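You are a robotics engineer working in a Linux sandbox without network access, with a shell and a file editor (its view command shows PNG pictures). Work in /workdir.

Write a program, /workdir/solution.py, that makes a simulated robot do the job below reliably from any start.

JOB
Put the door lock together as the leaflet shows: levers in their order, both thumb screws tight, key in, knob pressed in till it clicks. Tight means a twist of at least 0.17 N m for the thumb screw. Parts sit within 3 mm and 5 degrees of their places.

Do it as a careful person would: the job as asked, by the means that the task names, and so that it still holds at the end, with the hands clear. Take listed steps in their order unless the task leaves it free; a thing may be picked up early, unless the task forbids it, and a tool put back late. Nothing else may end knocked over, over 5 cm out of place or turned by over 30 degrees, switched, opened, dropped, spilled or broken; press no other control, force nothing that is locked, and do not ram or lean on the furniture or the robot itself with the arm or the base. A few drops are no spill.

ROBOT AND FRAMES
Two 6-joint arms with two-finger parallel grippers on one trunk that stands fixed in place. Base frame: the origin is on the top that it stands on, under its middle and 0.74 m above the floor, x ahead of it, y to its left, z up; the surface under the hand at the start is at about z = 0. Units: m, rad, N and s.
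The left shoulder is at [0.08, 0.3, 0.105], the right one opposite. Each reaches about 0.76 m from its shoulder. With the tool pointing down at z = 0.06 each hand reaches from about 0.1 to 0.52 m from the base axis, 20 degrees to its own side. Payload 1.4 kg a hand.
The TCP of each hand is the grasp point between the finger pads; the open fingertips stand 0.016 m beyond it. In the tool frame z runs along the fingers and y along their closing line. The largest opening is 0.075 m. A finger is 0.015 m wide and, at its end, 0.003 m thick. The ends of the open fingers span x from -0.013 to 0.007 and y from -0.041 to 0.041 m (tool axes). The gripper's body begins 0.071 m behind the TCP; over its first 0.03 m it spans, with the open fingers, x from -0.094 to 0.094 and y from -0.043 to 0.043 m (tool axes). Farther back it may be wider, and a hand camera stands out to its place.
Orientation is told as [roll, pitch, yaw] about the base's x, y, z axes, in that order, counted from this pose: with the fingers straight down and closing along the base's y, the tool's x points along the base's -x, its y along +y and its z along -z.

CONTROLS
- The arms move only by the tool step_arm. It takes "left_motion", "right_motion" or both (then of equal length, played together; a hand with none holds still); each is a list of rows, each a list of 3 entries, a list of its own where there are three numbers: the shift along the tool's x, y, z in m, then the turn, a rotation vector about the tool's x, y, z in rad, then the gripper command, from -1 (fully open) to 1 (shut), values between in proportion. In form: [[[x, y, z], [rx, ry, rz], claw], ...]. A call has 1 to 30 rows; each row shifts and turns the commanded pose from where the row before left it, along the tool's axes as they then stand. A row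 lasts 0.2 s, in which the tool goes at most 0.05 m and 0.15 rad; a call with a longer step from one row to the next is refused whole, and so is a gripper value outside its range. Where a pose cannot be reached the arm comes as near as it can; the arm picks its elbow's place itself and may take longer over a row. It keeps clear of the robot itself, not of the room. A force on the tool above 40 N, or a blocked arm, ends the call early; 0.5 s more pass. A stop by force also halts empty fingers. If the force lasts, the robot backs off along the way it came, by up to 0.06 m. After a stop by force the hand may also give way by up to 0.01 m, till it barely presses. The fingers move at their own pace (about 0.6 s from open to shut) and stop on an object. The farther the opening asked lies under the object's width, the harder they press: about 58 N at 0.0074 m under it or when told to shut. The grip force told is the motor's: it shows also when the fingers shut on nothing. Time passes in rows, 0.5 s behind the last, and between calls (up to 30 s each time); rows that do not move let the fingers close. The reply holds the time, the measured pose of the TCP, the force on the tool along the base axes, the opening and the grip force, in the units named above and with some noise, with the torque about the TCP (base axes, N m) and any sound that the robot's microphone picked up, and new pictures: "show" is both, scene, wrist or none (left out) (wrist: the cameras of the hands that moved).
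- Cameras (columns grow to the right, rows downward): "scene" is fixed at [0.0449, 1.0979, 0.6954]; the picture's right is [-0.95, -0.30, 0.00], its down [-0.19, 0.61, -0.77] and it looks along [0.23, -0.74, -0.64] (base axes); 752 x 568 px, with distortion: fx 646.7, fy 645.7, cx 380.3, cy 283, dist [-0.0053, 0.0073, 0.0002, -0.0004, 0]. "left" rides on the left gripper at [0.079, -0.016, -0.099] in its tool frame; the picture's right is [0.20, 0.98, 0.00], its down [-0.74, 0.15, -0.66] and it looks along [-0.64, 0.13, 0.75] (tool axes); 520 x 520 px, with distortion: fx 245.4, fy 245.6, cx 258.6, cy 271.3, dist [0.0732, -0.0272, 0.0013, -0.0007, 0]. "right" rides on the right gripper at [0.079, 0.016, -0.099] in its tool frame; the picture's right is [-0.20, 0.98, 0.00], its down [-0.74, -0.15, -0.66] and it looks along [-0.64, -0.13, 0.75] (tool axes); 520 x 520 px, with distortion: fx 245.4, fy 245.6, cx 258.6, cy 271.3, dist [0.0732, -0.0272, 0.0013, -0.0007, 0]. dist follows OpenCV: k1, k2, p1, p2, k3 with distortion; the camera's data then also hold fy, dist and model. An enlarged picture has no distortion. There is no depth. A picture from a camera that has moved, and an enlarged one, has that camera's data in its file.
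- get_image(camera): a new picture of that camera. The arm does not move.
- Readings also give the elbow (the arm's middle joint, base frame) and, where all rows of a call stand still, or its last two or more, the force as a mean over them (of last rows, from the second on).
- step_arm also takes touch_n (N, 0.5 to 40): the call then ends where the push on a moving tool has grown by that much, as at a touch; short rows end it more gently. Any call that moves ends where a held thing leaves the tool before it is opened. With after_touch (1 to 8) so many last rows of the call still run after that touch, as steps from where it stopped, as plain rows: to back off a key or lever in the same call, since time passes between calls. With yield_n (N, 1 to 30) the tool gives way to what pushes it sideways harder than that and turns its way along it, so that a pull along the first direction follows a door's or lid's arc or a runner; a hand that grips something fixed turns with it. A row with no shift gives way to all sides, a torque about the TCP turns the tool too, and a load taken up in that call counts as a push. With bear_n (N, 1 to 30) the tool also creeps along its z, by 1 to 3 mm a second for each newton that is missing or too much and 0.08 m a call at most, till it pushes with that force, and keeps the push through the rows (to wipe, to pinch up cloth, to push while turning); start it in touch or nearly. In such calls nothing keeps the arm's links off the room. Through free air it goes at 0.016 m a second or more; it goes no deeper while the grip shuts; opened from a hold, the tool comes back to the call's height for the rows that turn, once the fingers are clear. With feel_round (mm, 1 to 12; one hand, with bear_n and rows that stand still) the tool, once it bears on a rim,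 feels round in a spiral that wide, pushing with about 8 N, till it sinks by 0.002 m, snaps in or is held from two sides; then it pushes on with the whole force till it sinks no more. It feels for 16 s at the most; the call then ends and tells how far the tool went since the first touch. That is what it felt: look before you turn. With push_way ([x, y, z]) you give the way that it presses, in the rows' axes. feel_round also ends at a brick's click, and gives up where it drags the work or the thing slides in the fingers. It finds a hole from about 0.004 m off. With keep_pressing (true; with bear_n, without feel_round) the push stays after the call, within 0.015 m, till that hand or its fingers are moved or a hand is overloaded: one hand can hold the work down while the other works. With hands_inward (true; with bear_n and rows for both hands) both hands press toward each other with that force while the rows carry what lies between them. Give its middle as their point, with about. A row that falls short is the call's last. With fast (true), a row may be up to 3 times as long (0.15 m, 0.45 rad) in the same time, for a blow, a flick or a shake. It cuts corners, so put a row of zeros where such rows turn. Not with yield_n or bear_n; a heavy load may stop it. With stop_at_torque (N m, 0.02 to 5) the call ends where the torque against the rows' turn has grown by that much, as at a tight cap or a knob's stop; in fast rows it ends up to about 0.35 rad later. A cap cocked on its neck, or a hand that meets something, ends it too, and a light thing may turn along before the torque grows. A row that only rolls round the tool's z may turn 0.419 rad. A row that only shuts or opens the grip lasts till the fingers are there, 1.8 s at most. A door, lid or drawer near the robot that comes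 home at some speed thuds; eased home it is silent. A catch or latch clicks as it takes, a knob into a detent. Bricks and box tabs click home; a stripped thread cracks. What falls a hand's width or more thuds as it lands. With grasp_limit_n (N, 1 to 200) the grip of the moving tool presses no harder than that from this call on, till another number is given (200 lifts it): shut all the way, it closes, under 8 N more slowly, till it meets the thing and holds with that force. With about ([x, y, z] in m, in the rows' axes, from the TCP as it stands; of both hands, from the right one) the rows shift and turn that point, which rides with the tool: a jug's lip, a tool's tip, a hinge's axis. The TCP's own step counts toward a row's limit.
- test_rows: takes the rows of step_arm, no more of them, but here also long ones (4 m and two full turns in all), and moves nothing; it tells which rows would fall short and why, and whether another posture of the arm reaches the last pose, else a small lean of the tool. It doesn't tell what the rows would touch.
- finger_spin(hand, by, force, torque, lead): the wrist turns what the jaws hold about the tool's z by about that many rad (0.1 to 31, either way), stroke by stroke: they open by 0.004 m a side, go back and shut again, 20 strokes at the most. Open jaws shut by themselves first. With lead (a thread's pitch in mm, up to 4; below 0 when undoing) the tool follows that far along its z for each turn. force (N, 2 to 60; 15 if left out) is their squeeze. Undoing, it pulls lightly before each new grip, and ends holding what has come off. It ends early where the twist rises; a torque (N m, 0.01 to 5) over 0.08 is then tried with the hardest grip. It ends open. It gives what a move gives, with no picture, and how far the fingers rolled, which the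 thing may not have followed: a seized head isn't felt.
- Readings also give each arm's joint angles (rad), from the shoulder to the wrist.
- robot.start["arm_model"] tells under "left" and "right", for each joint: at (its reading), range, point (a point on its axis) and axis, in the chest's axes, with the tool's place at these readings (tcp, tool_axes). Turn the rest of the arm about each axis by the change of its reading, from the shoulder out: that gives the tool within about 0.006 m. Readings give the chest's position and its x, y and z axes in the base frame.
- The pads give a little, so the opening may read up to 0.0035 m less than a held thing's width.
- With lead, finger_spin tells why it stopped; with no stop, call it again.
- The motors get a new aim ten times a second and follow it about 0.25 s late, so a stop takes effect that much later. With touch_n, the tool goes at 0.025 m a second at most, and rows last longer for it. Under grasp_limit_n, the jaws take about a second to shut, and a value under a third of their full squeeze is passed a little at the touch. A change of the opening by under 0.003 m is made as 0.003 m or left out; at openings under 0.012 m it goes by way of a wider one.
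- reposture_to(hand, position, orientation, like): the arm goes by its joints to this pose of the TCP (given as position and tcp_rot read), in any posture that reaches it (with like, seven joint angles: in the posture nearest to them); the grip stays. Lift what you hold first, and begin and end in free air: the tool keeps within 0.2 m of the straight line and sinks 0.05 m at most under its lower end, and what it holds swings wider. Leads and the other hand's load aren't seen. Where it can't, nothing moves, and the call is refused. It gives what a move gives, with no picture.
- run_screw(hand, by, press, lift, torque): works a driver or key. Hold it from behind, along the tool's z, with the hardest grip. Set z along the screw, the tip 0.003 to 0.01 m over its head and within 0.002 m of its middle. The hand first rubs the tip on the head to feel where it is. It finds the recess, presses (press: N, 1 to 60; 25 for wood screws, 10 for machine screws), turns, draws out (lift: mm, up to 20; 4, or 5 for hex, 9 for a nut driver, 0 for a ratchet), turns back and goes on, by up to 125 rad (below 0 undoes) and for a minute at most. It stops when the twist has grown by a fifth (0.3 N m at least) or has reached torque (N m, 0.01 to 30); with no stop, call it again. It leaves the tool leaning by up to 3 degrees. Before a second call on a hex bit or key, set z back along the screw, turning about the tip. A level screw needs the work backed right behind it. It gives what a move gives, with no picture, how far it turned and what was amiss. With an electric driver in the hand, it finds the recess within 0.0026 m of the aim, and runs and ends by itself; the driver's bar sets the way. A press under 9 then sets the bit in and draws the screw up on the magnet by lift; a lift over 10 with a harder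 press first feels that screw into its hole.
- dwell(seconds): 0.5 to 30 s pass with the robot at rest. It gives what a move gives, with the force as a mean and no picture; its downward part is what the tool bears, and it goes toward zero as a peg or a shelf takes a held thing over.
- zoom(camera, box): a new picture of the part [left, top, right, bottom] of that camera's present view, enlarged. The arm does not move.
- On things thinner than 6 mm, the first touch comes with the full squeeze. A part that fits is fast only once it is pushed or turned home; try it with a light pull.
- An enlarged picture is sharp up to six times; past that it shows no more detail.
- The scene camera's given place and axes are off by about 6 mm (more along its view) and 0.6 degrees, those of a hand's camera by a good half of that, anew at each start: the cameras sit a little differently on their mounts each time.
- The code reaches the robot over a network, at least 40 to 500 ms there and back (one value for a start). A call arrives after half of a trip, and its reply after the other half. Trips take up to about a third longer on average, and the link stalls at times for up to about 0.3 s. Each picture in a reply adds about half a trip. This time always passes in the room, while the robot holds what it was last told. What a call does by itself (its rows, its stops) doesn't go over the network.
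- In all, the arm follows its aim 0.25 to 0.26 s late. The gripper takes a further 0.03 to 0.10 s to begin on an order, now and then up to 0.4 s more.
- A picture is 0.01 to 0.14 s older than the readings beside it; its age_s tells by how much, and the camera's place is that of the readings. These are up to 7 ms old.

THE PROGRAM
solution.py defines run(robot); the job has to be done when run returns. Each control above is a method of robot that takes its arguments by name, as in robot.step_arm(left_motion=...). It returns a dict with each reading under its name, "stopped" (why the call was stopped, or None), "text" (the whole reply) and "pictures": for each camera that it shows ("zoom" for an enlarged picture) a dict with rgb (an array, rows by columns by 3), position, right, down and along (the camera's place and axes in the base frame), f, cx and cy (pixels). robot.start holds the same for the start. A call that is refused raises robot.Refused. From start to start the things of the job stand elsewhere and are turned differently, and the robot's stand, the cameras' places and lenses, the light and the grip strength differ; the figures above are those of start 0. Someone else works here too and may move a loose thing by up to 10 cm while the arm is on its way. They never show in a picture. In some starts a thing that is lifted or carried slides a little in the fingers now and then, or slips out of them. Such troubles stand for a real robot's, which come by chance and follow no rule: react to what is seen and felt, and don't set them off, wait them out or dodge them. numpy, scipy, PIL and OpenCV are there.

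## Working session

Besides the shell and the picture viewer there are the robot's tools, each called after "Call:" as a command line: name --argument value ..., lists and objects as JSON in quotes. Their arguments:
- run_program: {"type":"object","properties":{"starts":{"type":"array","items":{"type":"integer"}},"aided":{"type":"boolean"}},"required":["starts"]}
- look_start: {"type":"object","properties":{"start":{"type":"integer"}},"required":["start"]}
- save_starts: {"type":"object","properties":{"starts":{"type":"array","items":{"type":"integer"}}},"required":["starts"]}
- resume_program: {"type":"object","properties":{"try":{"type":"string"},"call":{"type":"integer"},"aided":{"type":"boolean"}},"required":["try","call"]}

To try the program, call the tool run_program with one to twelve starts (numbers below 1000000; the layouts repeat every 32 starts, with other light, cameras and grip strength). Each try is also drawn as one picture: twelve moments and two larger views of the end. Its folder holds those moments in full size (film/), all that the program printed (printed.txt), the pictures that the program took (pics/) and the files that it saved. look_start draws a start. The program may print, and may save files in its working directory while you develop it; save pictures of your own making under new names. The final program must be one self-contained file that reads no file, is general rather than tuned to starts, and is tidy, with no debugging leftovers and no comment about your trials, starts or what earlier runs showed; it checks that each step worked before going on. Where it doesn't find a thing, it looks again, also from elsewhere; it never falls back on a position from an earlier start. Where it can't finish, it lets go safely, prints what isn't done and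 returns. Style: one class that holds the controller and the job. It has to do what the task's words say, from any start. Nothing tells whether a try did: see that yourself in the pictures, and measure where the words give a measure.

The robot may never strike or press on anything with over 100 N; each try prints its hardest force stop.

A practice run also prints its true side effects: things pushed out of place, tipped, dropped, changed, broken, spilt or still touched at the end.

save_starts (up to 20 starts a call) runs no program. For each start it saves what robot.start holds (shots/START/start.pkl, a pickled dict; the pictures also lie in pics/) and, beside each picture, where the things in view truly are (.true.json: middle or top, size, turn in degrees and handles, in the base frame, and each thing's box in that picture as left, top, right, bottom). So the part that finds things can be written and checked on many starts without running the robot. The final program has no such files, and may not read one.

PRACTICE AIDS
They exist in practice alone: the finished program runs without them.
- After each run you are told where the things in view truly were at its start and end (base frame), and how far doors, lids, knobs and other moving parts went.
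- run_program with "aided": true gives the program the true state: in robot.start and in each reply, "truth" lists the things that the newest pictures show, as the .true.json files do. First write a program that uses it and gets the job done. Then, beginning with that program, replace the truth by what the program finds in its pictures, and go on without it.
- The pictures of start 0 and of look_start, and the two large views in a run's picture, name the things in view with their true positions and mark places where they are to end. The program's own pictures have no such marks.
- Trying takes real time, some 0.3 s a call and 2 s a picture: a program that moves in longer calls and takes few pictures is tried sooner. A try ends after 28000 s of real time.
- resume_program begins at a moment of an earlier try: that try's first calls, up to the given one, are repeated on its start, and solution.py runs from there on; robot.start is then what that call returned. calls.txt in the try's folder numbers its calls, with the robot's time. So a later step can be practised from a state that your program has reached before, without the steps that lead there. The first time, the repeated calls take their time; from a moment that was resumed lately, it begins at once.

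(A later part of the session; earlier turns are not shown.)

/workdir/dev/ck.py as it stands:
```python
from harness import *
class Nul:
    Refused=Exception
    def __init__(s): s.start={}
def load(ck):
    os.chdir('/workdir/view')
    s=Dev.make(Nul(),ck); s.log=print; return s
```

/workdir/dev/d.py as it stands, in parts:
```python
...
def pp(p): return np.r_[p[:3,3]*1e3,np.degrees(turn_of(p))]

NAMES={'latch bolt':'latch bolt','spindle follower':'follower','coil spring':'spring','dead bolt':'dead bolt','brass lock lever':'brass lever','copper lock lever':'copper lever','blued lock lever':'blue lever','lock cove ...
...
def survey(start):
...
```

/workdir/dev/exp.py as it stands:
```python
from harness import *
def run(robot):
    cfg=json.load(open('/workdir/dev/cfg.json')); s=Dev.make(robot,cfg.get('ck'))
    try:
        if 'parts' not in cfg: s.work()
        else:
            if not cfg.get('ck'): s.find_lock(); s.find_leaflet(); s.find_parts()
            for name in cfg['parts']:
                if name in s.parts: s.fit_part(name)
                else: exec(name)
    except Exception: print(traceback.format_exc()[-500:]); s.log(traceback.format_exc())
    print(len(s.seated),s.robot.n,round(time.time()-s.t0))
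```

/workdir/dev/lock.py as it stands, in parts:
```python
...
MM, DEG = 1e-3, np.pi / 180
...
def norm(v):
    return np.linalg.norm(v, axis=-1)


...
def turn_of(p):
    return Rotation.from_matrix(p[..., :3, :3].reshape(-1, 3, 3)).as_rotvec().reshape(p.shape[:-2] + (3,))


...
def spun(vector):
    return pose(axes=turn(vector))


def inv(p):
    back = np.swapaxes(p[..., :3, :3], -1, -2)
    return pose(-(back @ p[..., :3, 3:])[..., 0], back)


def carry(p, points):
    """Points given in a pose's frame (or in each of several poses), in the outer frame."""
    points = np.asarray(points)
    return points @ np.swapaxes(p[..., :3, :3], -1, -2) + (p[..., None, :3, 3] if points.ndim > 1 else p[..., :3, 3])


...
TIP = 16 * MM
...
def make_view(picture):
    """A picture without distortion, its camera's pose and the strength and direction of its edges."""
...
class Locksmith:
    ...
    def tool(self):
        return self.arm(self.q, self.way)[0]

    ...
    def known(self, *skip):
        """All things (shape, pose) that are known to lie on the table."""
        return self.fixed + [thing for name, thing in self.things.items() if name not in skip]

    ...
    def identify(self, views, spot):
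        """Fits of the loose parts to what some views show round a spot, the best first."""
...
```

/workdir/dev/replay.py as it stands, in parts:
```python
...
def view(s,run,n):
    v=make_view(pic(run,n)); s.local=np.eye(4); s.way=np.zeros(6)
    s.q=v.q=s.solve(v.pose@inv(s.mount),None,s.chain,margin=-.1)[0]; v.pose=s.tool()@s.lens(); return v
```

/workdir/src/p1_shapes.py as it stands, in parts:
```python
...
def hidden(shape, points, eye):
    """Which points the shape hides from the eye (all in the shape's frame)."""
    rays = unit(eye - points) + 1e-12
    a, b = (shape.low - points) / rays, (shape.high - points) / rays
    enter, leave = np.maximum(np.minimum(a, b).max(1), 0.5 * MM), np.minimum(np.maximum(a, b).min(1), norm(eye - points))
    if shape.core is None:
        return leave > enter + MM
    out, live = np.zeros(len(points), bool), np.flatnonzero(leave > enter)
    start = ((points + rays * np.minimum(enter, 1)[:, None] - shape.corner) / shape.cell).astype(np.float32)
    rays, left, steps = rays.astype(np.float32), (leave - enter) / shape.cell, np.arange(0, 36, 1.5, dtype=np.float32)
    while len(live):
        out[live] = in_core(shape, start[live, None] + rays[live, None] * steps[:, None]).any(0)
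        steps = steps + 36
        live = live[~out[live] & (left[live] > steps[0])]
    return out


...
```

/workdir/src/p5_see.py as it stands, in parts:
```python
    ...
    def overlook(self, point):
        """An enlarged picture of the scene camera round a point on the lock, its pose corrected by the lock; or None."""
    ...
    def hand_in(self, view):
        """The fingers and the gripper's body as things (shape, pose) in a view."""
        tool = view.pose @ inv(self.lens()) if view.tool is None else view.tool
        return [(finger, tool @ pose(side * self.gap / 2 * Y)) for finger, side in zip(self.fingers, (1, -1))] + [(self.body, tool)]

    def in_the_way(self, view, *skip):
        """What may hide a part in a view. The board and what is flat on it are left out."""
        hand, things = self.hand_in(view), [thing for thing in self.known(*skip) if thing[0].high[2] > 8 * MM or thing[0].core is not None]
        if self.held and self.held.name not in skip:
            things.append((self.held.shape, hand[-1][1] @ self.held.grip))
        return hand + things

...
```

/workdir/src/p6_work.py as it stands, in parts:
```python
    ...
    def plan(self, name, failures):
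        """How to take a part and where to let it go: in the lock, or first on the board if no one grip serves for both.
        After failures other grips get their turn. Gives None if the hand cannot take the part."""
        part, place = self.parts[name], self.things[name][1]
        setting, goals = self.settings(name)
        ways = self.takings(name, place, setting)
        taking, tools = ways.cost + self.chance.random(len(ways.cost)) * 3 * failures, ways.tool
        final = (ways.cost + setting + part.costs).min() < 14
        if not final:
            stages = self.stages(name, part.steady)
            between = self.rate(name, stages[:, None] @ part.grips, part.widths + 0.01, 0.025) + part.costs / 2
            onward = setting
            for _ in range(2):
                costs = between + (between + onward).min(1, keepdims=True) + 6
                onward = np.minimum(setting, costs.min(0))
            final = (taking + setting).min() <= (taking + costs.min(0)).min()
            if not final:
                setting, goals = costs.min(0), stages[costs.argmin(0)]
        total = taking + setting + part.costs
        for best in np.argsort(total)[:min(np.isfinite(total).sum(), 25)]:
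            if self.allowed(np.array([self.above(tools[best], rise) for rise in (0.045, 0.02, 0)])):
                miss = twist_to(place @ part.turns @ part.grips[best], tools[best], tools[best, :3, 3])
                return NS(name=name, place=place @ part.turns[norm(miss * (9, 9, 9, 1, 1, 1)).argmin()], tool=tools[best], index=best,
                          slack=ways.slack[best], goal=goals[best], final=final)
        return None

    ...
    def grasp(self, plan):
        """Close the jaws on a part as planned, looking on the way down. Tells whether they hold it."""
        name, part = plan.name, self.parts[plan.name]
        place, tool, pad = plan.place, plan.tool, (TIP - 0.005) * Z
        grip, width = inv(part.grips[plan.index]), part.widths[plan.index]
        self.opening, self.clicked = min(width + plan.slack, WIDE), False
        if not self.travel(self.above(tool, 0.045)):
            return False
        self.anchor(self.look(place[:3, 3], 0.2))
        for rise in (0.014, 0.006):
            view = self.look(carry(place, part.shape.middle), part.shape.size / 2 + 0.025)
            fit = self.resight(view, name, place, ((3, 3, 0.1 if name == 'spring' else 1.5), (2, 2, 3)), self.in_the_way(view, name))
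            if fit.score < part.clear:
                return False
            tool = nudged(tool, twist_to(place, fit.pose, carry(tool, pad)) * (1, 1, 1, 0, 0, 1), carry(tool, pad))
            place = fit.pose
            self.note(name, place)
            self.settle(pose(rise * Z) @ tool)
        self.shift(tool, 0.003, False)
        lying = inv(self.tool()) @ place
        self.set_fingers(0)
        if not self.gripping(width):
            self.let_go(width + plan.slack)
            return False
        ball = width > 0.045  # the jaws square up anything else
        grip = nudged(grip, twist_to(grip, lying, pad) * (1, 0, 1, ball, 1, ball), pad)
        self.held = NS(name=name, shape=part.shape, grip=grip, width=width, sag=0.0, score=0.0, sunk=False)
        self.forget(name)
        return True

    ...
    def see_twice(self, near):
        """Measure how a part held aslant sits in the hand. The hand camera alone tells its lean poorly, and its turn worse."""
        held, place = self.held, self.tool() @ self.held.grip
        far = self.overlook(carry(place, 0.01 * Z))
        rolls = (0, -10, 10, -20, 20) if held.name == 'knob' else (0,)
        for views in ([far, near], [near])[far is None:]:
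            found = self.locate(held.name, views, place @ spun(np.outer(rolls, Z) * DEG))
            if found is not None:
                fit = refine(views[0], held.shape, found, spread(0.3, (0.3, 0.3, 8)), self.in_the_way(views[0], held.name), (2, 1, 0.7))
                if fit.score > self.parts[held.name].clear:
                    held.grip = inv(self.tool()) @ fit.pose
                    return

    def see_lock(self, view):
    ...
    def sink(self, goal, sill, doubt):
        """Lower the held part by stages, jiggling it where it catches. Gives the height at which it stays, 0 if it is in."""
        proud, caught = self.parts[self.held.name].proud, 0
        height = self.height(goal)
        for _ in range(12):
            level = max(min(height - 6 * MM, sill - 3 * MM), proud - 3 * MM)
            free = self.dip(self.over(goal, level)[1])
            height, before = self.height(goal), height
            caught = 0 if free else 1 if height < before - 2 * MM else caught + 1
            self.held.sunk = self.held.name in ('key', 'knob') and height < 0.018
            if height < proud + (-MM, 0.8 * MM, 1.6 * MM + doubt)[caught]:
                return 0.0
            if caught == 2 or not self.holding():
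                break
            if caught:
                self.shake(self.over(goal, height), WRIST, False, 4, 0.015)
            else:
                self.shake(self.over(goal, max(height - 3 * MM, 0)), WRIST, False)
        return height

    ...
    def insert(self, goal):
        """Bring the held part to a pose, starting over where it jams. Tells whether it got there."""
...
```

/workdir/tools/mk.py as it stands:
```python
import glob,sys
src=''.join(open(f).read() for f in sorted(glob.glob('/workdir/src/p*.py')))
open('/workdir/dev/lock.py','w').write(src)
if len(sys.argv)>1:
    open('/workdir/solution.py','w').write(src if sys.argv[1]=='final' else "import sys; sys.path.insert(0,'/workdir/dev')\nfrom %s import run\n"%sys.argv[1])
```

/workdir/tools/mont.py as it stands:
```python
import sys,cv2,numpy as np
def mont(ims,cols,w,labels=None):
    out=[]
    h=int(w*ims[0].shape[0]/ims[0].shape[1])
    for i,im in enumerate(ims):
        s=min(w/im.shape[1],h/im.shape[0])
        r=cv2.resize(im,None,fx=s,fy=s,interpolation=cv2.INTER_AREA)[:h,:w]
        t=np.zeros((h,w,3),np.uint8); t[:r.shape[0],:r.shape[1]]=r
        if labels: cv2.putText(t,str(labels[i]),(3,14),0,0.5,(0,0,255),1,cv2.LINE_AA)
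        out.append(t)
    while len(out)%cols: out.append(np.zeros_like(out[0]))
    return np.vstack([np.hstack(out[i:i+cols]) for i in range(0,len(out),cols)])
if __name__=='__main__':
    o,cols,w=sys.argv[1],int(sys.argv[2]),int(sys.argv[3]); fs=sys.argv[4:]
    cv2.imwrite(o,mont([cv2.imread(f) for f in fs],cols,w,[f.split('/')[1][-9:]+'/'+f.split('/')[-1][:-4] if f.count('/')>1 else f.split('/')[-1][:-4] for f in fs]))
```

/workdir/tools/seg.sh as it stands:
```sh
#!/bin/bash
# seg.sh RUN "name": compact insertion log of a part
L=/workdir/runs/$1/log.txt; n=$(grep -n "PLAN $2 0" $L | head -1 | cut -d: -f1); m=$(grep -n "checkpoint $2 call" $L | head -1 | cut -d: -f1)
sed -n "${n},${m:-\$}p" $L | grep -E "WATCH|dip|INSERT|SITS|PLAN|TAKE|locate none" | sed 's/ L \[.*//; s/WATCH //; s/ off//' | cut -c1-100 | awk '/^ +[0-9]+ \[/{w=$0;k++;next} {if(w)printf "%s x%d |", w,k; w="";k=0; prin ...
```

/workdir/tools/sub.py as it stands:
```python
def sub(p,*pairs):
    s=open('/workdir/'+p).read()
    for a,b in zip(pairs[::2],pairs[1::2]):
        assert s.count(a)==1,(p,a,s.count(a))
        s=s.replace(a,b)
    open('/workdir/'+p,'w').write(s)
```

View /workdir/view/m.jpg

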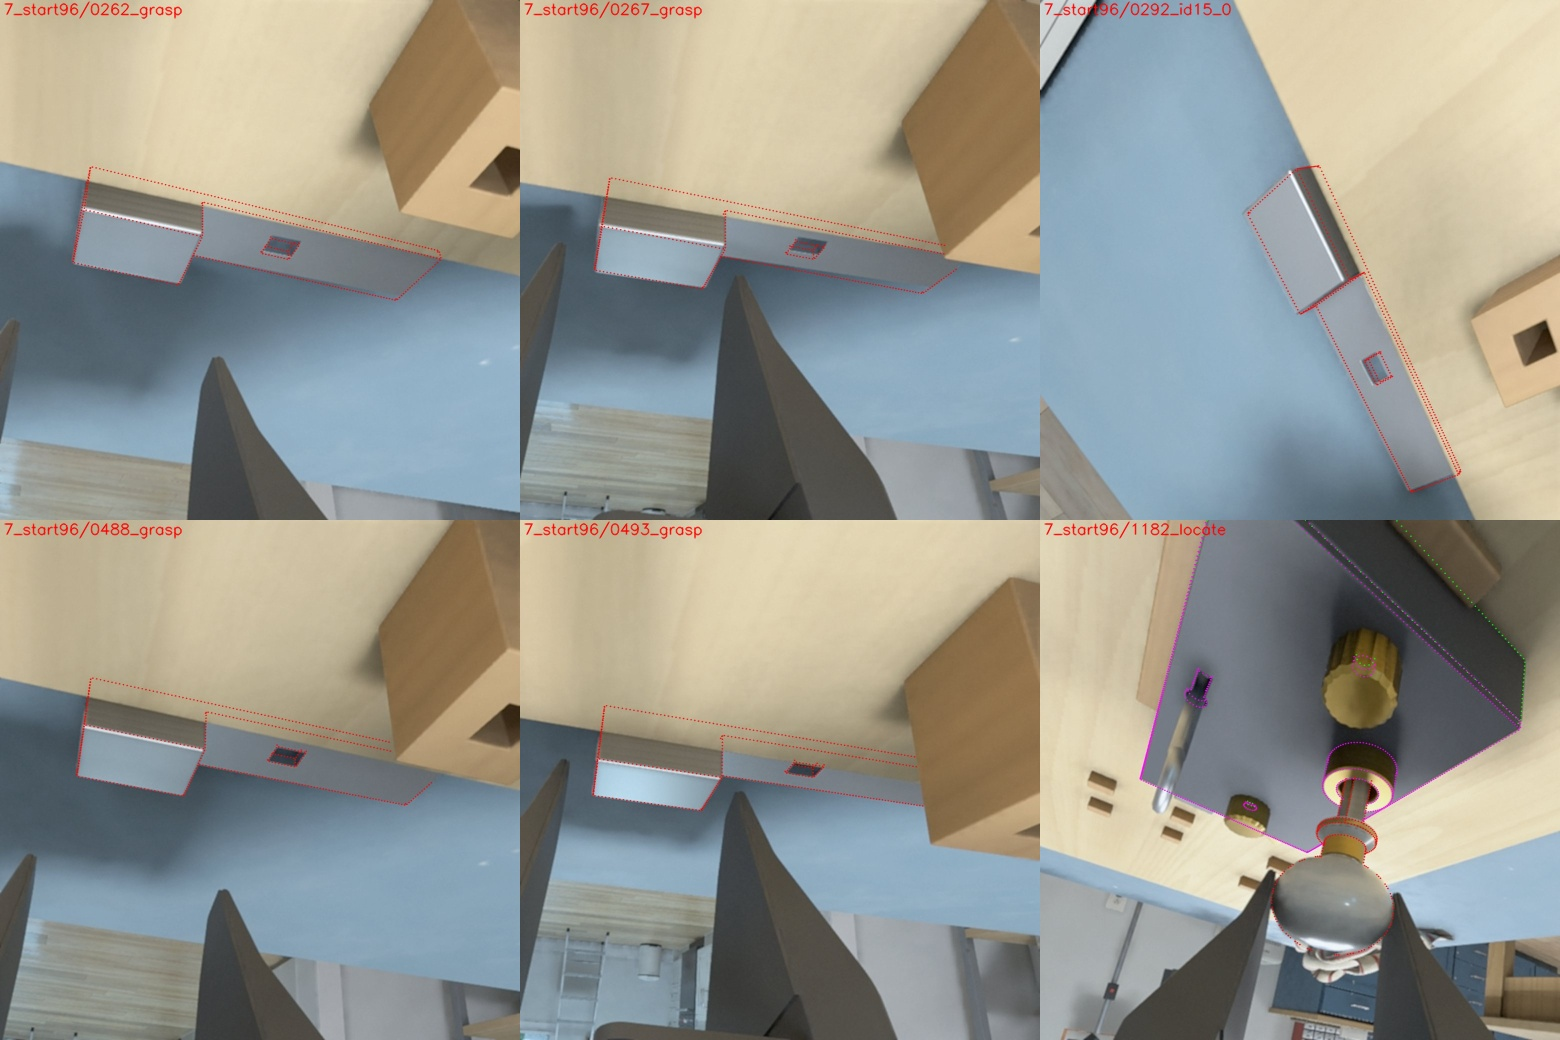

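```bash
cd /workdir && cat tools/t_id.py; bash tools/seg.sh 037_start96 "copper lever"; bash tools/seg.sh 037_start96 key;  bash tools/seg.sh 037_start98 "brass lever"; bash tools/seg.sh 037_start98 cover; ls runs/03[4-7]*/id | wc -l
```

```text
import os; os.environ['OMP_NUM_THREADS']=os.environ['OPENBLAS_NUM_THREADS']='1'
import sys; sys.path.insert(0,'/workdir/dev')
from d import *
from multiprocessing import Pool
cv2.setNumThreads(1)
only=[a for a in sys.argv[1:] if not a.isdigit()]
def one(st):
    D=survey(st); s=D.s; out=[]; C=[v for v in D.views if v.tag=='close']
    for V in zip(C[::2],C[1::2]):
        v=V[0]; name=NAMES[v.thing['name']]
        if only and not any(o in name for o in only): continue
        c=carry(D.W,v.thing['centre']); s.gap=v.gap; t=time.time()
        F=s.identify(V,np.r_[c[:2]+.004,.01])
        if not F: out.append((st,name,'NOFIT',np.hstack([draw(v) for v in V]),None)); continue
        f=F[0]; sh=s.parts[f.name].shape; d=(carry(f.pose,sh.middle)-c)*1e3
        im=np.hstack([cv2.resize(draw(v,[(sh,f.pose)],scale=2,rad=22,crop=90),(300,300),interpolation=cv2.INTER_AREA) for v in V])
        g=next((g for g in F if g.name!=f.name),NS(name='-',merit=0,worth=0)); tilt=np.degrees(np.arccos(f.pose[2,2])); dt=tilt-(v.thing['tilt'] if name!='spring' else 90)
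        dy=(np.degrees(np.arctan2(f.pose[1,0],f.pose[0,0]))-(v.thing['yaw']+90)+180)%360-180
        good=f.name==name and norm(d)<6 and abs(dt)<8 and (abs(dy)<6 or name in('spring','first screw','knob') or tilt>30)
        out.append((st,name,'ok' if good else 'BAD',im,(f.name,round(f.merit,2),g.name,round(g.merit,2),d.round(),round(dt),round(dy)),f.merit,g.worth/f.worth,d,hue_at(v,sh,f.pose,s.hand_in(v)),time.time()-t,dt))
    return out
if __name__=='__main__':
    R=sum(Pool(2).map(one,[int(a) for a in sys.argv[1:] if a.isdigit()] or [32,33,36,42,45,49,62],1),[])
    bad=[r for r in R if r[2]!='ok']
    for r in bad: print(r[:3],r[4])
    for n in NAMES.values():
        G=[r for r in R if r[1]==n and r[2]=='ok']
        if G: print(n,len(G),'merit',np.percentile([r[5] for r in G],(0,50)),'next',np.percentile([r[6] for r in G],(50,100)),'err',np.abs([r[7] for r in G]).max(0).round(1),'tilt %.0f'%max(abs(r[10]) for r in G),'hue',[r[8] and int(r[8]) for r in G] if 'lever' in n else '','t %.0f'%np.mean([r[9] for r in G]))
    show=(bad or R)[:12]; save(mont([r[3] for r in show],3,500,['%d %s'%r[:2] for r in show]))
PLAN copper lever 0 final at [ 167.9 -129.6 23.3] tip [-18. 0. -1.5] w 22.0+14 lean 0/0 goal 
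TAKE -> True gap 21.1
 612 [-0.2 0. 19.1] [ 4.7 -0.7 0.4] x2 | dip 19 -> 26 lag 7
 628 [ 0.6 0.7 14.2] [ 3.4 -0.8 -0.2] x8 | dip 29 -> 31 lag 9
 630 [ 0.2 -0.5 7. ] [ 1.7 -0.4 -0.2] x1 | dip 27 -> 28 lag 32
 636 [0.5 0.2 3.4] [ 0.8 -0.2 0.1] x1 | dip 25 -> 3 HELD lag 36
 639 [0.4 0.3 3.3] [ 0.6 -0.1 -0.1] x1 | dip 26 -> 2 HELD lag 38
 642 [0.3 0.4 3.3] [ 0.7 -0.2 -0.2] x1 | dip -17 -> -19 lag -13
 648 [ 0.2 -0.4 4.8] [ 1.3 -0.2 -0.2] x3 | dip -12 -> -10 lag -16
 656 [0.2 0.9 6.6] [ 2.1 -0.3 -0.2] x4 | dip 28 -> 18 HELD lag 35
 659 [ 0.2 -0.2 3.4] [ 1.1 -0.2 -0.1] x1 | dip 25 -> 2 HELD lag 37
 662 [ 0.2 -0. 3.4] [ 0.9 -0. -0.1] x1 | dip -17 -> -19 lag -12
 671 [0.1 1.1 6. ] [ 1.9 -0.1 0.1] x5 | dip 26 -> 12 HELD lag 37
 674 [0.1 0.2 3.4] [1. 0.1 0.1] x1 | dip 25 -> 4 HELD lag 35
 677 [0.2 0.6 3.2] [ 1. 0.2 -0.1] x1 |INSERT -> True
SITS copper lever True []
PLAN key 0 final at [ 51.5 -124.8 69.9] tip [ 0. 0. 54.] w 4.8+14 lean 4/0 goal [ -6. -41. 4. 
TAKE -> True gap 5.0
 1062 [-0.1 -0.8 33.8] [ 7.8 -2.2 0. ] x2 | dip 19 -> 26 lag 7
 1073 [ 0.3 -0.8 27.6] [ 6.1 -1. -0.2] x5 | dip -13 -> -19 lag -18
 1083 [ 0.6 0.4 30.7] [ 6.9 -2. 0.4] x4 | dip 38 -> 38 lag 14
 1087 [ 0.3 0.2 25.3] [ 5.1 -1.1 0.8] x1 | dip 31 -> 42 lag 8
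 1091 [ 2. -0.1 17.5] [ 3.2 -1. -0. ] x1 | dip 30 -> 30 lag 10
 1094 [ 2. -0.3 10.4] [ 1.8 -0.5 0.2] x1 | dip 31 -> 30 lag 10
 1097 [ 1.6 -0.5 3.5] [0.6 0.1 0.2] x1 | dip 28 -> 30 lag 26
 1102 [ 2.1 0.8 -0.7] [-0.5 0.5 0.5] x1 | dip 13 -> 12 lag 29
 1107 [ 1.8 0.3 -0. ] [-1.5 0.8 0.4] x1 | dip 18 -> 12 HELD lag 39
 1112 [ 1.5 0.2 -0.3] [-1.7 1.3 0.4] x1 |INSERT -> True
SITS key True []
PLAN brass lever 0 final at [167.6 -20.1 24.5] tip [-18. 0. -1.5] w 22.0+14 lean 0/0 goal [-14
TAKE -> True gap 21.1
 406 [-0.7 2.9 25.2] [ 5.6 -0.2 -0. ] x2 | dip 23 -> 26 lag 21
 426 [ 0. 1.6 18.9] [ 3.9 -0.2 -0. ] x9 | dip 25 -> 22 lag 32
 430 [-0.3 0.2 12.9] [ 2.7 0. -0. ] x1 | dip 25 -> 26 lag 32
 435 [ 0.6 -0.3 5.3] [ 1.5 -0.1 -0.3] x1 | dip 24 -> 15 HELD lag 39
 440 [ 0.7 -0.1 0.2] [ 0.7 -0. -0.1] x1 |INSERT -> True
SITS brass lever True []
PLAN cover 0 final at [193.9 121.6 33.8] tip [-19.4 25.9 5. ] w 29.6+14 lean 9/9 goal [ 0. 0. 2
TAKE -> True gap 29.2
 574 [-1.7 1.5 16.4] [ 3.2 0.2 -0.3] x2 | dip 38 -> 38 lag 29
 578 [ 0.2 -1.1 4.2] [ 1.3 0.4 -0.6] x1 | dip -6 -> -14 lag -12
 593 [0.2 1.1 8.3] [ 2.3 0.6 -0.1] x7 | dip 28 -> 17 HELD lag 36
 596 [ 0.4 -0.1 3.9] [ 1.4 0.5 -0.1] x1 | dip 23 -> 9 HELD lag 35
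 600 [ 0.8 -0.3 1.6] [1. 0.5 0.1] x1 | dip 19 -> 5 HELD lag 35
 604 [ 1.1 -0.2 0.8] [ 0.9 0.2 -0.1] x1 |INSERT -> True
SITS cover True []
255
```

```bash
cd /workdir && for r in 037_start96 036_start65 037_start98 036_start69; do for p in brass copper blue; do L=runs/$r/log.txt; n=$(grep -n "PLAN $p lever 0" $L | head -1 | cut -d: -f1); m=$(grep -n "checkpoint $p lever call" $L | head -1 | cut -d: -f1); echo $r $p $(sed -n "${n}p" $L | sed 's/.*goal//') grasp-z $(sed -n "$n,${m}p" $L | grep -B1 -m1 "g5[0-9]" | head -1 | awk '{print $4}') "| last:" $(sed -n "$n,${m}p" $L | grep WATCH | tail -1 | sed 's/.*off//; s/ L.*//') "| robot z" $(sed -n "$n,${m}p" $L | grep -B6 "INSERT" | grep "step" | tail -1 | awk '{print $4}') "| sits" $(sed -n "$n,${m}p" $L | grep "locate" | tail -1| cut -c10-); done; done; R=runs/037_start96/ov; python tools/mont.py view/m.jpg 2 780 $R/0662_watch.jpg $R/0677_watch.jpg
```

```text
037_start96 brass [-14. -22. 11. 0. 0. 0.] 1s grasp-z z39.2 | last: [ 0.4 -0.3 -0.9] [ 0.7 -0.8 -0.1] | robot z z40.4 | sits 590 1 [-0.7 -0.3 0.7] [ 2.8 0.4 -0. ]
037_start96 copper [-14. -22. 15. 0. 0. 0.] 1s grasp-z z34.5 | last: [0.2 0.6 3.2] [ 1. 0.2 -0.1] | robot z z43.7 | sits 681 1 [-0.4 0.4 0.1] [ 1.1 -0.1 -0.1]
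037_start96 blue [-14. -22. 20. 0. 0. 0.] 1s grasp-z z37.8 | last: [-0.4 0.6 1.7] [1.2 0.2 0.2] | robot z z48.4 | sits 726 2 [-0.5 0.6 1.7] [3.6 0.2 0.2]
036_start65 brass [-14. -22. 11. 0. 0. 0.] 1s grasp-z z38.3 | last: [0.4 0.1 0.7] [ 1.8 -0.4 0.1] | robot z z41.8 | sits 484 1 [-0.4 0.5 0.2] [ 1. 0. -0.4]
036_start65 copper [-14. -22. 15. 0. 0. 0.] 1s grasp-z z34.9 | last: [0.3 0.4 3.5] [1.7 0.1 0. ] | robot z z45.7 | sits 571 2 [-0.8 0.1 0.7] [1.7 0.4 0.5]
036_start65 blue [-14. -22. 20. 0. 0. 0.] 1s grasp-z z42.3 | last: [0.2 0.5 1.3] [ 1.2 -0.1 0.2] | robot z z53.1 | sits 616 2 [0. 0.6 1.2] [3.4 0.3 0.2]
037_start98 brass [-14. -22. 11. 0. 0. 0.] 1s grasp-z z38.8 | last: [ 0.7 -0.1 0.2] [ 0.7 -0. -0.1] | robot z z40.6 | sits 444 1 [-0.3 -0.3 -0.1] [ 1. -0.2 -0.2]
037_start98 copper [-14. -22. 15. 0. 0. 0.] 1s grasp-z z39.3 | last: [0.7 1.3 0.6] [ 2. -0.2 0.1] | robot z z44.9 | sits 488 2 [-0.3 1.3 -0.2] [ 0.9 -0.1 0.4]
037_start98 blue [-14. -22. 20. 0. 0. 0.] 1s grasp-z z41.7 | last: [-0.4 0.4 0.4] [ 2.1 -0.3 0.1] | robot z z50.2 | sits 546 2 [-0.7 0.2 0.9] [1.2 0. 0.2]
036_start69 brass [-14. -22. 11. 0. 0. 0.] 1s grasp-z z34.3 | last: [0.8 0.1 1.4] [ 1.3 0.1 -0.1] | robot z z38.1 | sits 366 1 [ 0. -0.2 -0.5] [ 0.9 -0.5 -0.1]
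036_start69 copper [-14. -22. 15. 0. 0. 0.] 1s grasp-z z34.2 | last: [0.7 0.6 1.9] [-0.1 -0.2 -0.3] | robot z z42.0 | sits 417 2 [-0.6 1.3 0.3] [2.6 0.2 0.4]
036_start69 blue [-14. -22. 20. 0. 0. 0.] 1s grasp-z z37.6 | last: [ 0.5 -0.2 0.9] [ 2. 0.1 -0.2] | robot z z47.5 | sits 462 1 [-0.2 -0.4 1.9] [ 0.9 0.7 -0.2]
```

View /workdir/view/m.jpg

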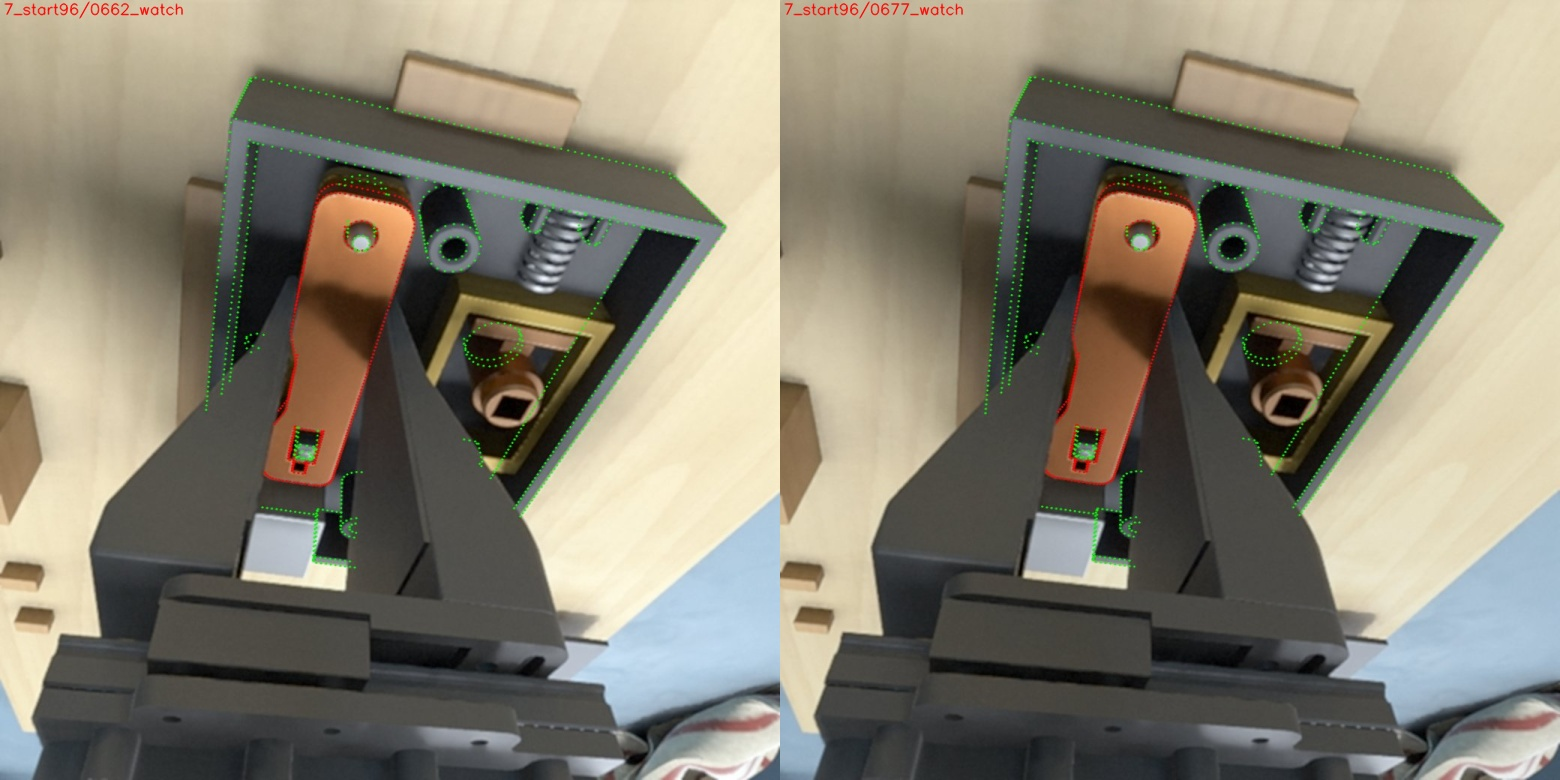

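```bash
cd /workdir && python - <<'E'
import sys; sys.path.insert(0,'tools')
from sub import sub
sub('src/p6_work.py',
"""        proud, caught = self.parts[self.held.name].proud, 0
        height = self.height(goal)
""",
"""        held, height, caught = self.held, self.height(goal), 0
        tips = (carry(goal, held.foot) - carry(goal @ inv(held.grip), TIP * Z))[2]  # below a lever, they land on the one before
        proud = max(self.parts[held.name].proud, tips)
""",
"""            self.held.sunk = self.held.name in ('key', 'knob') and height < 0.018
""",
"""            held.sunk = held.name in ('key', 'knob') and height < 0.018
""",
"""        held, place = self.held, self.tool() @ self.held.grip
        far = self.overlook(carry(place, 0.01 * Z))
        rolls = (0, -10, 10, -20, 20) if held.name == 'knob' else (0,)
""",
"""        held, part, place = self.held, self.parts[self.held.name], self.tool() @ self.held.grip
        far, entered = self.overlook(carry(place, 0.01 * Z)), (place - part.seat)[2, 3] < part.sill + MM
        rolls = (0, -10, 10, -20, 20) if held.name == 'knob' and not entered else (0,)
""",
"""                if fit.score > self.parts[held.name].clear:
                    held.grip = inv(self.tool()) @ fit.pose
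                    return
""",
"""                if fit.score > part.clear:  # too little of an entered spindle shows to tell its turn anew
                    held.grip = inv(self.tool()) @ fit.pose @ spun(entered * turn_of(inv(fit.pose) @ place) * Z)
                    return
""",
"""                          slack=ways.slack[best], goal=goals[best], final=final)
""",
"""                          slack=ways.slack[best], goal=goals[best], final=final, clear=part.clear * max(1 - 0.1 * failures, 0.7))
""",
"""            if fit.score < part.clear:
                return False
""",
"""            if fit.score < plan.clear:
                return False
""")
sub('src/p1_shapes.py',
"""    enter, leave = np.maximum(np.minimum(a, b).max(1), 0.5 * MM), np.minimum(np.maximum(a, b).min(1), norm(eye - points))
    if shape.core is None:
        return leave > enter + MM
""",
"""    first, leave = np.minimum(a, b).max(1), np.minimum(np.maximum(a, b).min(1), norm(eye - points))
    enter = np.maximum(first, 0.5 * MM)
    if shape.core is None:
        return (leave > enter + MM) & ((first > -MM / 2) | (shape.high[2] > 0))  # what seems sunk in the board lies on it
""")
sub('src/p5_see.py',
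"""        \"\"\"What may hide a part in a view. The board and what is flat on it are left out.\"\"\"
        hand, things = self.hand_in(view), [thing for thing in self.known(*skip) if thing[0].high[2] > 8 * MM or thing[0].core is not None]
""",
"""        \"\"\"What may hide a part in a view. Flat battens are left out.\"\"\"
        hand = self.hand_in(view)
        things = [thing for thing in self.known(*skip) if thing[0].core is not None or not 0 < thing[0].high[2] < 8 * MM]
""")
E
python tools/mk.py exp; cat tools/t_show.py | head -30; ls runs/037_start96/id | tr '\n' ' '
```

```text
import sys; sys.path.insert(0,'/workdir/dev')
from d import *
st=int(sys.argv[1]); D=survey(st); s=D.s; V=[v for v in D.views if v.tag=='close' and sys.argv[2] in v.thing['name']][int(sys.argv[3])*2:][:2]; c=carry(D.W,V[0].thing['centre']); s.gap=V[0].gap; print(c*1e3,V[0].thing)
F=s.identify(V,np.r_[c[:2]+.004,.01]); f=F[0]; sh=s.parts[f.name].shape; print(f.name,f.merit,[(g.score,g.merit) for g in f.fits],[v.noise for v in V])
ims=[]
for v in V:
    r=s.remainder(v,*s.missing()); e=np.sqrt(r.tensor[...,0]+r.tensor[...,2]); E=altered(v,rgb=np.dstack([np.clip(e*20,0,255).astype(np.uint8)]*3))
    px=project(v,c)[0]; h=int(px_per_mm(v,c)*sh.size*1e3*.8)
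    cut=lambda im: cv2.resize(cv2.getRectSubPix(im,(4*h,4*h),tuple(2*px)),(400,400))
    ims+=[cut(draw(v,scale=2,gamma=.7)),cut(draw(v,[(sh,f.pose)],scale=2,gamma=.7,rad=14)),cut(draw(E,scale=2))]
save(mont(ims,3,400))
0036_1.pkl 0042_2.pkl 0048_3.pkl 0054_4.pkl 0061_5.pkl 0067_6.pkl 0073_7.pkl 0079_8.pkl 0085_9.pkl 0091_10.pkl 0098_11.pkl 0104_12.pkl 0275_13.pkl 0278_14.pkl 0292_15.pkl 0308_16.pkl 0314_17.pkl 0328_18.pkl 0344_19.pkl 0350_20.pkl 0364_21.pkl 0377_22.pkl 0383_23.pkl 0397_24.pkl 0403_25.pkl 0409_26.pkl 0415_27.pkl 0421_28.pkl 0441_29.pkl 0447_30.pkl 0450_31.pkl 0456_32.pkl 0461_33.pkl 0467_34.pkl 0470_35.pkl 0478_36.pkl 0484_37.pkl 
```

```bash
cd /workdir && cat > tools/t_idp.py <<'E'
import sys; sys.path.insert(0,'/workdir/dev')
from ck import *
run=sys.argv[1]; s=load('/workdir/runs/%s/ck_found.pkl'%run); s.ov=lambda *a:0
for f in sys.argv[2:]:
    D=pickle.load(open('/workdir/runs/%s/id/%s.pkl'%(run,f),'rb'))
    s.things={n:(s.parts[n].shape,p) for n,p in D['things'].items()}; s.merits=D['merits']; s.seated=D['seated']; s.gap=D['gap']; s.flaws=D['flaws']; s.stand=D['stand']
    V=[make_view(dict(rgb=r,f=ff,cx=c[0],cy=c[1],position=p[:3,3],right=p[:3,0],down=p[:3,1],along=p[:3,2])) for r,ff,c,p in D['views']]
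    t=time.time(); F=Locksmith.identify(s,V,D['spot'])
    print(f,[(g.name,round(g.merit,2),pp(g.pose).round(1)) for g in F[:1]],'%.0fs'%(time.time()-t))
E
python tools/t_idp.py 037_start96 0275_13 0292_15 0328_18 0397_24; (time python tools/t_id.py) 2>&1 | tail -22
```

```text
0275_13 [('second screw', np.float64(0.16), array([-332.2,   -9.4,   13.4,   45.4,  -98.1,   14.8]))] 13s
0292_15 [('dead bolt', np.float64(0.57), array([-415.2,   29.6,  -13.9,   -0. ,    1. ,   90.7]))] 7s
0328_18 [('dead bolt', np.float64(0.56), array([-415.2,   29.6,  -13.9,    0. ,    0.8,   90.7]))] 7s
0397_24 [('dead bolt', np.float64(0.38), array([-415. ,   30.7,  -15.6,   -3.1,   -2.5,   90.7]))] 8s
(49, 'key', 'BAD') ('first screw', np.float64(0.49), 'key', np.float64(0.5), array([-47.,   1., -26.]), -3, -67)
latch bolt 7 merit [0.45 0.55] next [0.2  0.25] err [2.4 1.7 2. ] tilt 1 hue  t 10
follower 7 merit [0.1  0.52] next [0.   0.56] err [1.5 2.  5.4] tilt 0 hue  t 10
spring 7 merit [0.27 0.31] next [0.27 0.32] err [1.5 1.5 2.6] tilt 5 hue  t 5
dead bolt 7 merit [0.45 0.57] next [0.27 0.64] err [1.8 2.9 1.9] tilt 2 hue  t 9
brass lever 7 merit [0.47 0.54] next [0.7  0.95] err [1.  0.9 1.4] tilt 1 hue [40, 38, 38, 36, 40, 34, 42] t 11
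copper lever 7 merit [0.47 0.53] next [0.71 0.73] err [1.4 1.  1.4] tilt 1 hue [22, 24, 22, 22, 22, 22, 22] t 10
blue lever 7 merit [0.48 0.55] next [0.63 0.94] err [1.  1.5 0.9] tilt 1 hue [216, 212, 214, 214, 214, 216, 216] t 10
cover 7 merit [0.53 0.6 ] next [0.33 0.37] err [0.4 2.1 1.6] tilt 1 hue  t 8
key 6 merit [0.42 0.47] next [0.31 0.82] err [1.9 0.3 0.6] tilt 1 hue  t 11
first screw 14 merit [0.35 0.43] next [0.   0.64] err [1.3 2.  1.7] tilt 1 hue  t 8
knob 7 merit [0.37 0.45] next [0.3  0.57] err [4.  3.6 2. ] tilt 2 hue  t 10

real	7m18.456s
user	13m4.713s
sys	0m2.096s
```

```bash
cd /workdir && cat solution.py && grep -n "first > -MM\|entered\|tips = " src/*.py | cut -c1-170
cat > tools/t_ab.py <<'E'
import os; os.environ['OMP_NUM_THREADS']=os.environ['OPENBLAS_NUM_THREADS']='1'
import sys; sys.path.insert(0,'/workdir/dev')
from d import *
from multiprocessing import Pool
cv2.setNumThreads(1)
def one(st):
    D=survey(st); s=D.s; out=[]; C=[v for v in D.views if v.tag=='close']
    for V in zip(C[::2],C[1::2]):
        v=V[0]
        if NAMES[v.thing['name']]!='follower': continue
        c=carry(D.W,v.thing['centre']); s.gap=v.gap; r=[]
        new=s.in_the_way
        for old in (0,1):
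            s.chance=np.random.default_rng(0)
            s.in_the_way=(lambda view,*k:[t for t in new(view,*k) if t is not s.fixed[1]]) if old else new
            F=s.identify(V,np.r_[c[:2]+.004,.01]); r.append((F[0].name,round(float(F[0].merit),2)))
        out.append((st,(c*1e3).round(),'new/old',r))
    return out
if __name__=='__main__':
    for r in sum(Pool(2).map(one,[32,33,36,42,45,49,62],1),[]): print(r)
E
python tools/t_ab.py
```

```text
import sys; sys.path.insert(0,'/workdir/dev')
from exp import run
src/p1_shapes.py:146:        return (leave > enter + MM) & ((first > -MM / 2) | (shape.high[2] > 0))  # what seems sunk in the board lies on it
src/p6_work.py:230:        far, entered = self.overlook(carry(place, 0.01 * Z)), (place - part.seat)[2, 3] < part.sill + MM
src/p6_work.py:231:        rolls = (0, -10, 10, -20, 20) if held.name == 'knob' and not entered else (0,)
src/p6_work.py:236:                if fit.score > part.clear:  # too little of an entered spindle shows to tell its turn anew
src/p6_work.py:237:                    held.grip = inv(self.tool()) @ fit.pose @ spun(entered * turn_of(inv(fit.pose) @ place) * Z)
src/p6_work.py:306:        tips = (carry(goal, held.foot) - carry(goal @ inv(held.grip), TIP * Z))[2]  # below a lever, they land on the one before
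(32, array([-236.,   30.,   15.]), 'new/old', [('follower', 0.52), ('follower', 0.52)])
(33, array([-125.,  -46.,   14.]), 'new/old', [('follower', 0.52), ('follower', 0.52)])
(36, array([112., 191.,  -2.]), 'new/old', [('follower', 0.38), ('follower', 0.38)])
(42, array([-417.,   80.,    2.]), 'new/old', [('follower', 0.46), ('follower', 0.46)])
(45, array([ -73., -197.,   -2.]), 'new/old', [('follower', 0.1), ('follower', 0.1)])
(49, array([-82.,  85.,  14.]), 'new/old', [('follower', 0.58), ('follower', 0.58)])
(62, array([-440.,   23.,    2.]), 'new/old', [('follower', 0.54), ('follower', 0.54)])
```

```bash
cd /workdir
python tools/mk.py exp
```

```text
(no output)
```

Call:
run_program --starts '[106,109]'

```text
start 106: the program ran to its end; ended at 2843 s after 1561 calls; force stops 0; side effects: none; picture: runs/038_start106/film.png
truly, at the start (base frame, m): latch bolt middle [0.455, 0.365, 0.022], turned 82.0 degrees; spindle follower middle [0.41, 0.667, 0.014], turned -51.0 degrees; coil spring middle [0.534, 0.271, 0.006], turned 20.0 degrees; dead bolt middle [0.202, 0.451, 0.022], turned 18.0 degrees; brass lock lever middle [0.31, 0.064, 0.023], turned -90.0 degrees; copper lock lever middle [0.2, 0.064, 0.023], turned -90.0 degrees; blued lock lever middle [0.255, 0.064, 0.023], turned -90.0 degrees; lock cover middle [0.425, 0.035, 0.03], turned -90.0 degrees; door key middle [0.205, 0.198, 0.05], turned -90.0 degrees; thumb screw middle [0.205, 0.534, 0.025], turned 92.0 degrees; thumb screw middle [0.522, 0.145, 0.011], turned 98.0 degrees; door knob middle [0.311, 0.616, 0.027], turned 43.0 degrees; lock case middle [0.33, 0.25, 0.026], turned -90.0 degrees; lock parts board middle [0.33, 0.25, 0.026], turned -90.0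 degrees; striped cloth middle [0.626, -0.116, 0.026], its own corners [[0.558, -0.107, 0.001], [0.621, -0.235, 0.001], [0.604, -0.209, 0.057], [0.653, 0.046, 0.001]], 18% lying open; door lock leaflet middle [0.6, 0.55, 0.133], turned -90.0 degrees
truly, at the end (base frame, m): latch bolt middle [0.356, 0.226, 0.029], turned -90.0 degrees; coil spring middle [0.356, 0.309, 0.025], turned 89.0 degrees; dead bolt middle [0.309, 0.224, 0.029], turned -90.0 degrees; lock cover middle [0.331, 0.25, 0.045], turned -90.0 degrees; door key middle [0.29, 0.259, 0.053], turned -90.0 degrees; thumb screw middle [0.329, 0.308, 0.043], turned 23.0 degrees; thumb screw middle [0.332, 0.198, 0.043], turned 11.0 degrees; door knob middle [0.357, 0.27, 0.059], turned 178.0 degrees; lock case middle [0.331, 0.25, 0.026], turned -90.0 degrees; lock parts board middle [0.331, 0.25, 0.026], turned -90.0 degrees; striped cloth middle [0.626, -0.116, 0.026], its own corners [[0.558, -0.107, 0.001], [0.621, -0.235, 0.001], [0.604, -0.209, 0.057], [0.653, 0.046, 0.001]], 18% lying open; door lock leaflet middle [0.6, 0.55, 0.133], turned -90.0 degrees
The lock is put together.
12 1561 5402

start 109: the program ran to its end; ended at 2130 s after 1016 calls; force stops 0; side effects: none; picture: runs/038_start109/film.png
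truly, at the start (base frame, m): latch bolt middle [0.435, 0.495, 0.022], turned -90.0 degrees; spindle follower middle [0.133, 0.323, 0.01], turned -54.0 degrees; coil spring middle [0.39, 0.389, 0.018], turned 142.0 degrees; dead bolt middle [0.32, 0.672, 0.017], turned 18.0 degrees; brass lock lever middle [0.31, 0.064, 0.023], turned -90.0 degrees; copper lock lever middle [0.2, 0.064, 0.023], turned -90.0 degrees; blued lock lever middle [0.255, 0.064, 0.023], turned -90.0 degrees; lock cover middle [0.425, 0.035, 0.03], turned -90.0 degrees; door key middle [0.205, 0.198, 0.05], turned -90.0 degrees; thumb screw middle [0.45, 0.226, 0.025], turned -139.0 degrees; thumb screw middle [0.247, 0.394, 0.025], turned -177.0 degrees; door knob middle [0.323, 0.569, 0.027], turned -51.0 degrees; lock case middle [0.33, 0.25, 0.026], turned -90.0 degrees; lock parts board middle [0.33, 0.25, 0.026], turned -90.0 degrees; striped cloth middle [0.626, -0.116, 0.026], its own corners [[0.558, -0.107, 0.001], [0.621, -0.235, 0.001], [0.604, -0.209, 0.057], [0.653, 0.046, 0.001]], 18% lying open; door lock leaflet middle [0.612, 0.578, 0.133], turned -90.0 degrees
truly, at the end (base frame, m): latch bolt middle [0.356, 0.226, 0.029], turned -90.0 degrees; coil spring middle [0.355, 0.308, 0.025], turned 89.0 degrees; dead bolt middle [0.308, 0.223, 0.029], turned -90.0 degrees; lock cover middle [0.33, 0.251, 0.045], turned -90.0 degrees; door key middle [0.288, 0.256, 0.053], turned -90.0 degrees; thumb screw middle [0.332, 0.198, 0.043], turned 27.0 degrees; thumb screw middle [0.328, 0.308, 0.043], turned 137.0 degrees; door knob middle [0.356, 0.271, 0.059], turned 179.0 degrees; lock case middle [0.33, 0.25, 0.026], turned -90.0 degrees; lock parts board middle [0.33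, 0.25, 0.026], turned -90.0 degrees; striped cloth middle [0.626, -0.116, 0.026], its own corners [[0.558, -0.107, 0.001], [0.621, -0.235, 0.001], [0.604, -0.209, 0.057], [0.653, 0.046, 0.001]], 18% lying open; door lock leaflet middle [0.612, 0.578, 0.133], turned -90.0 degrees
The lock is put together.
12 1016 3092
```

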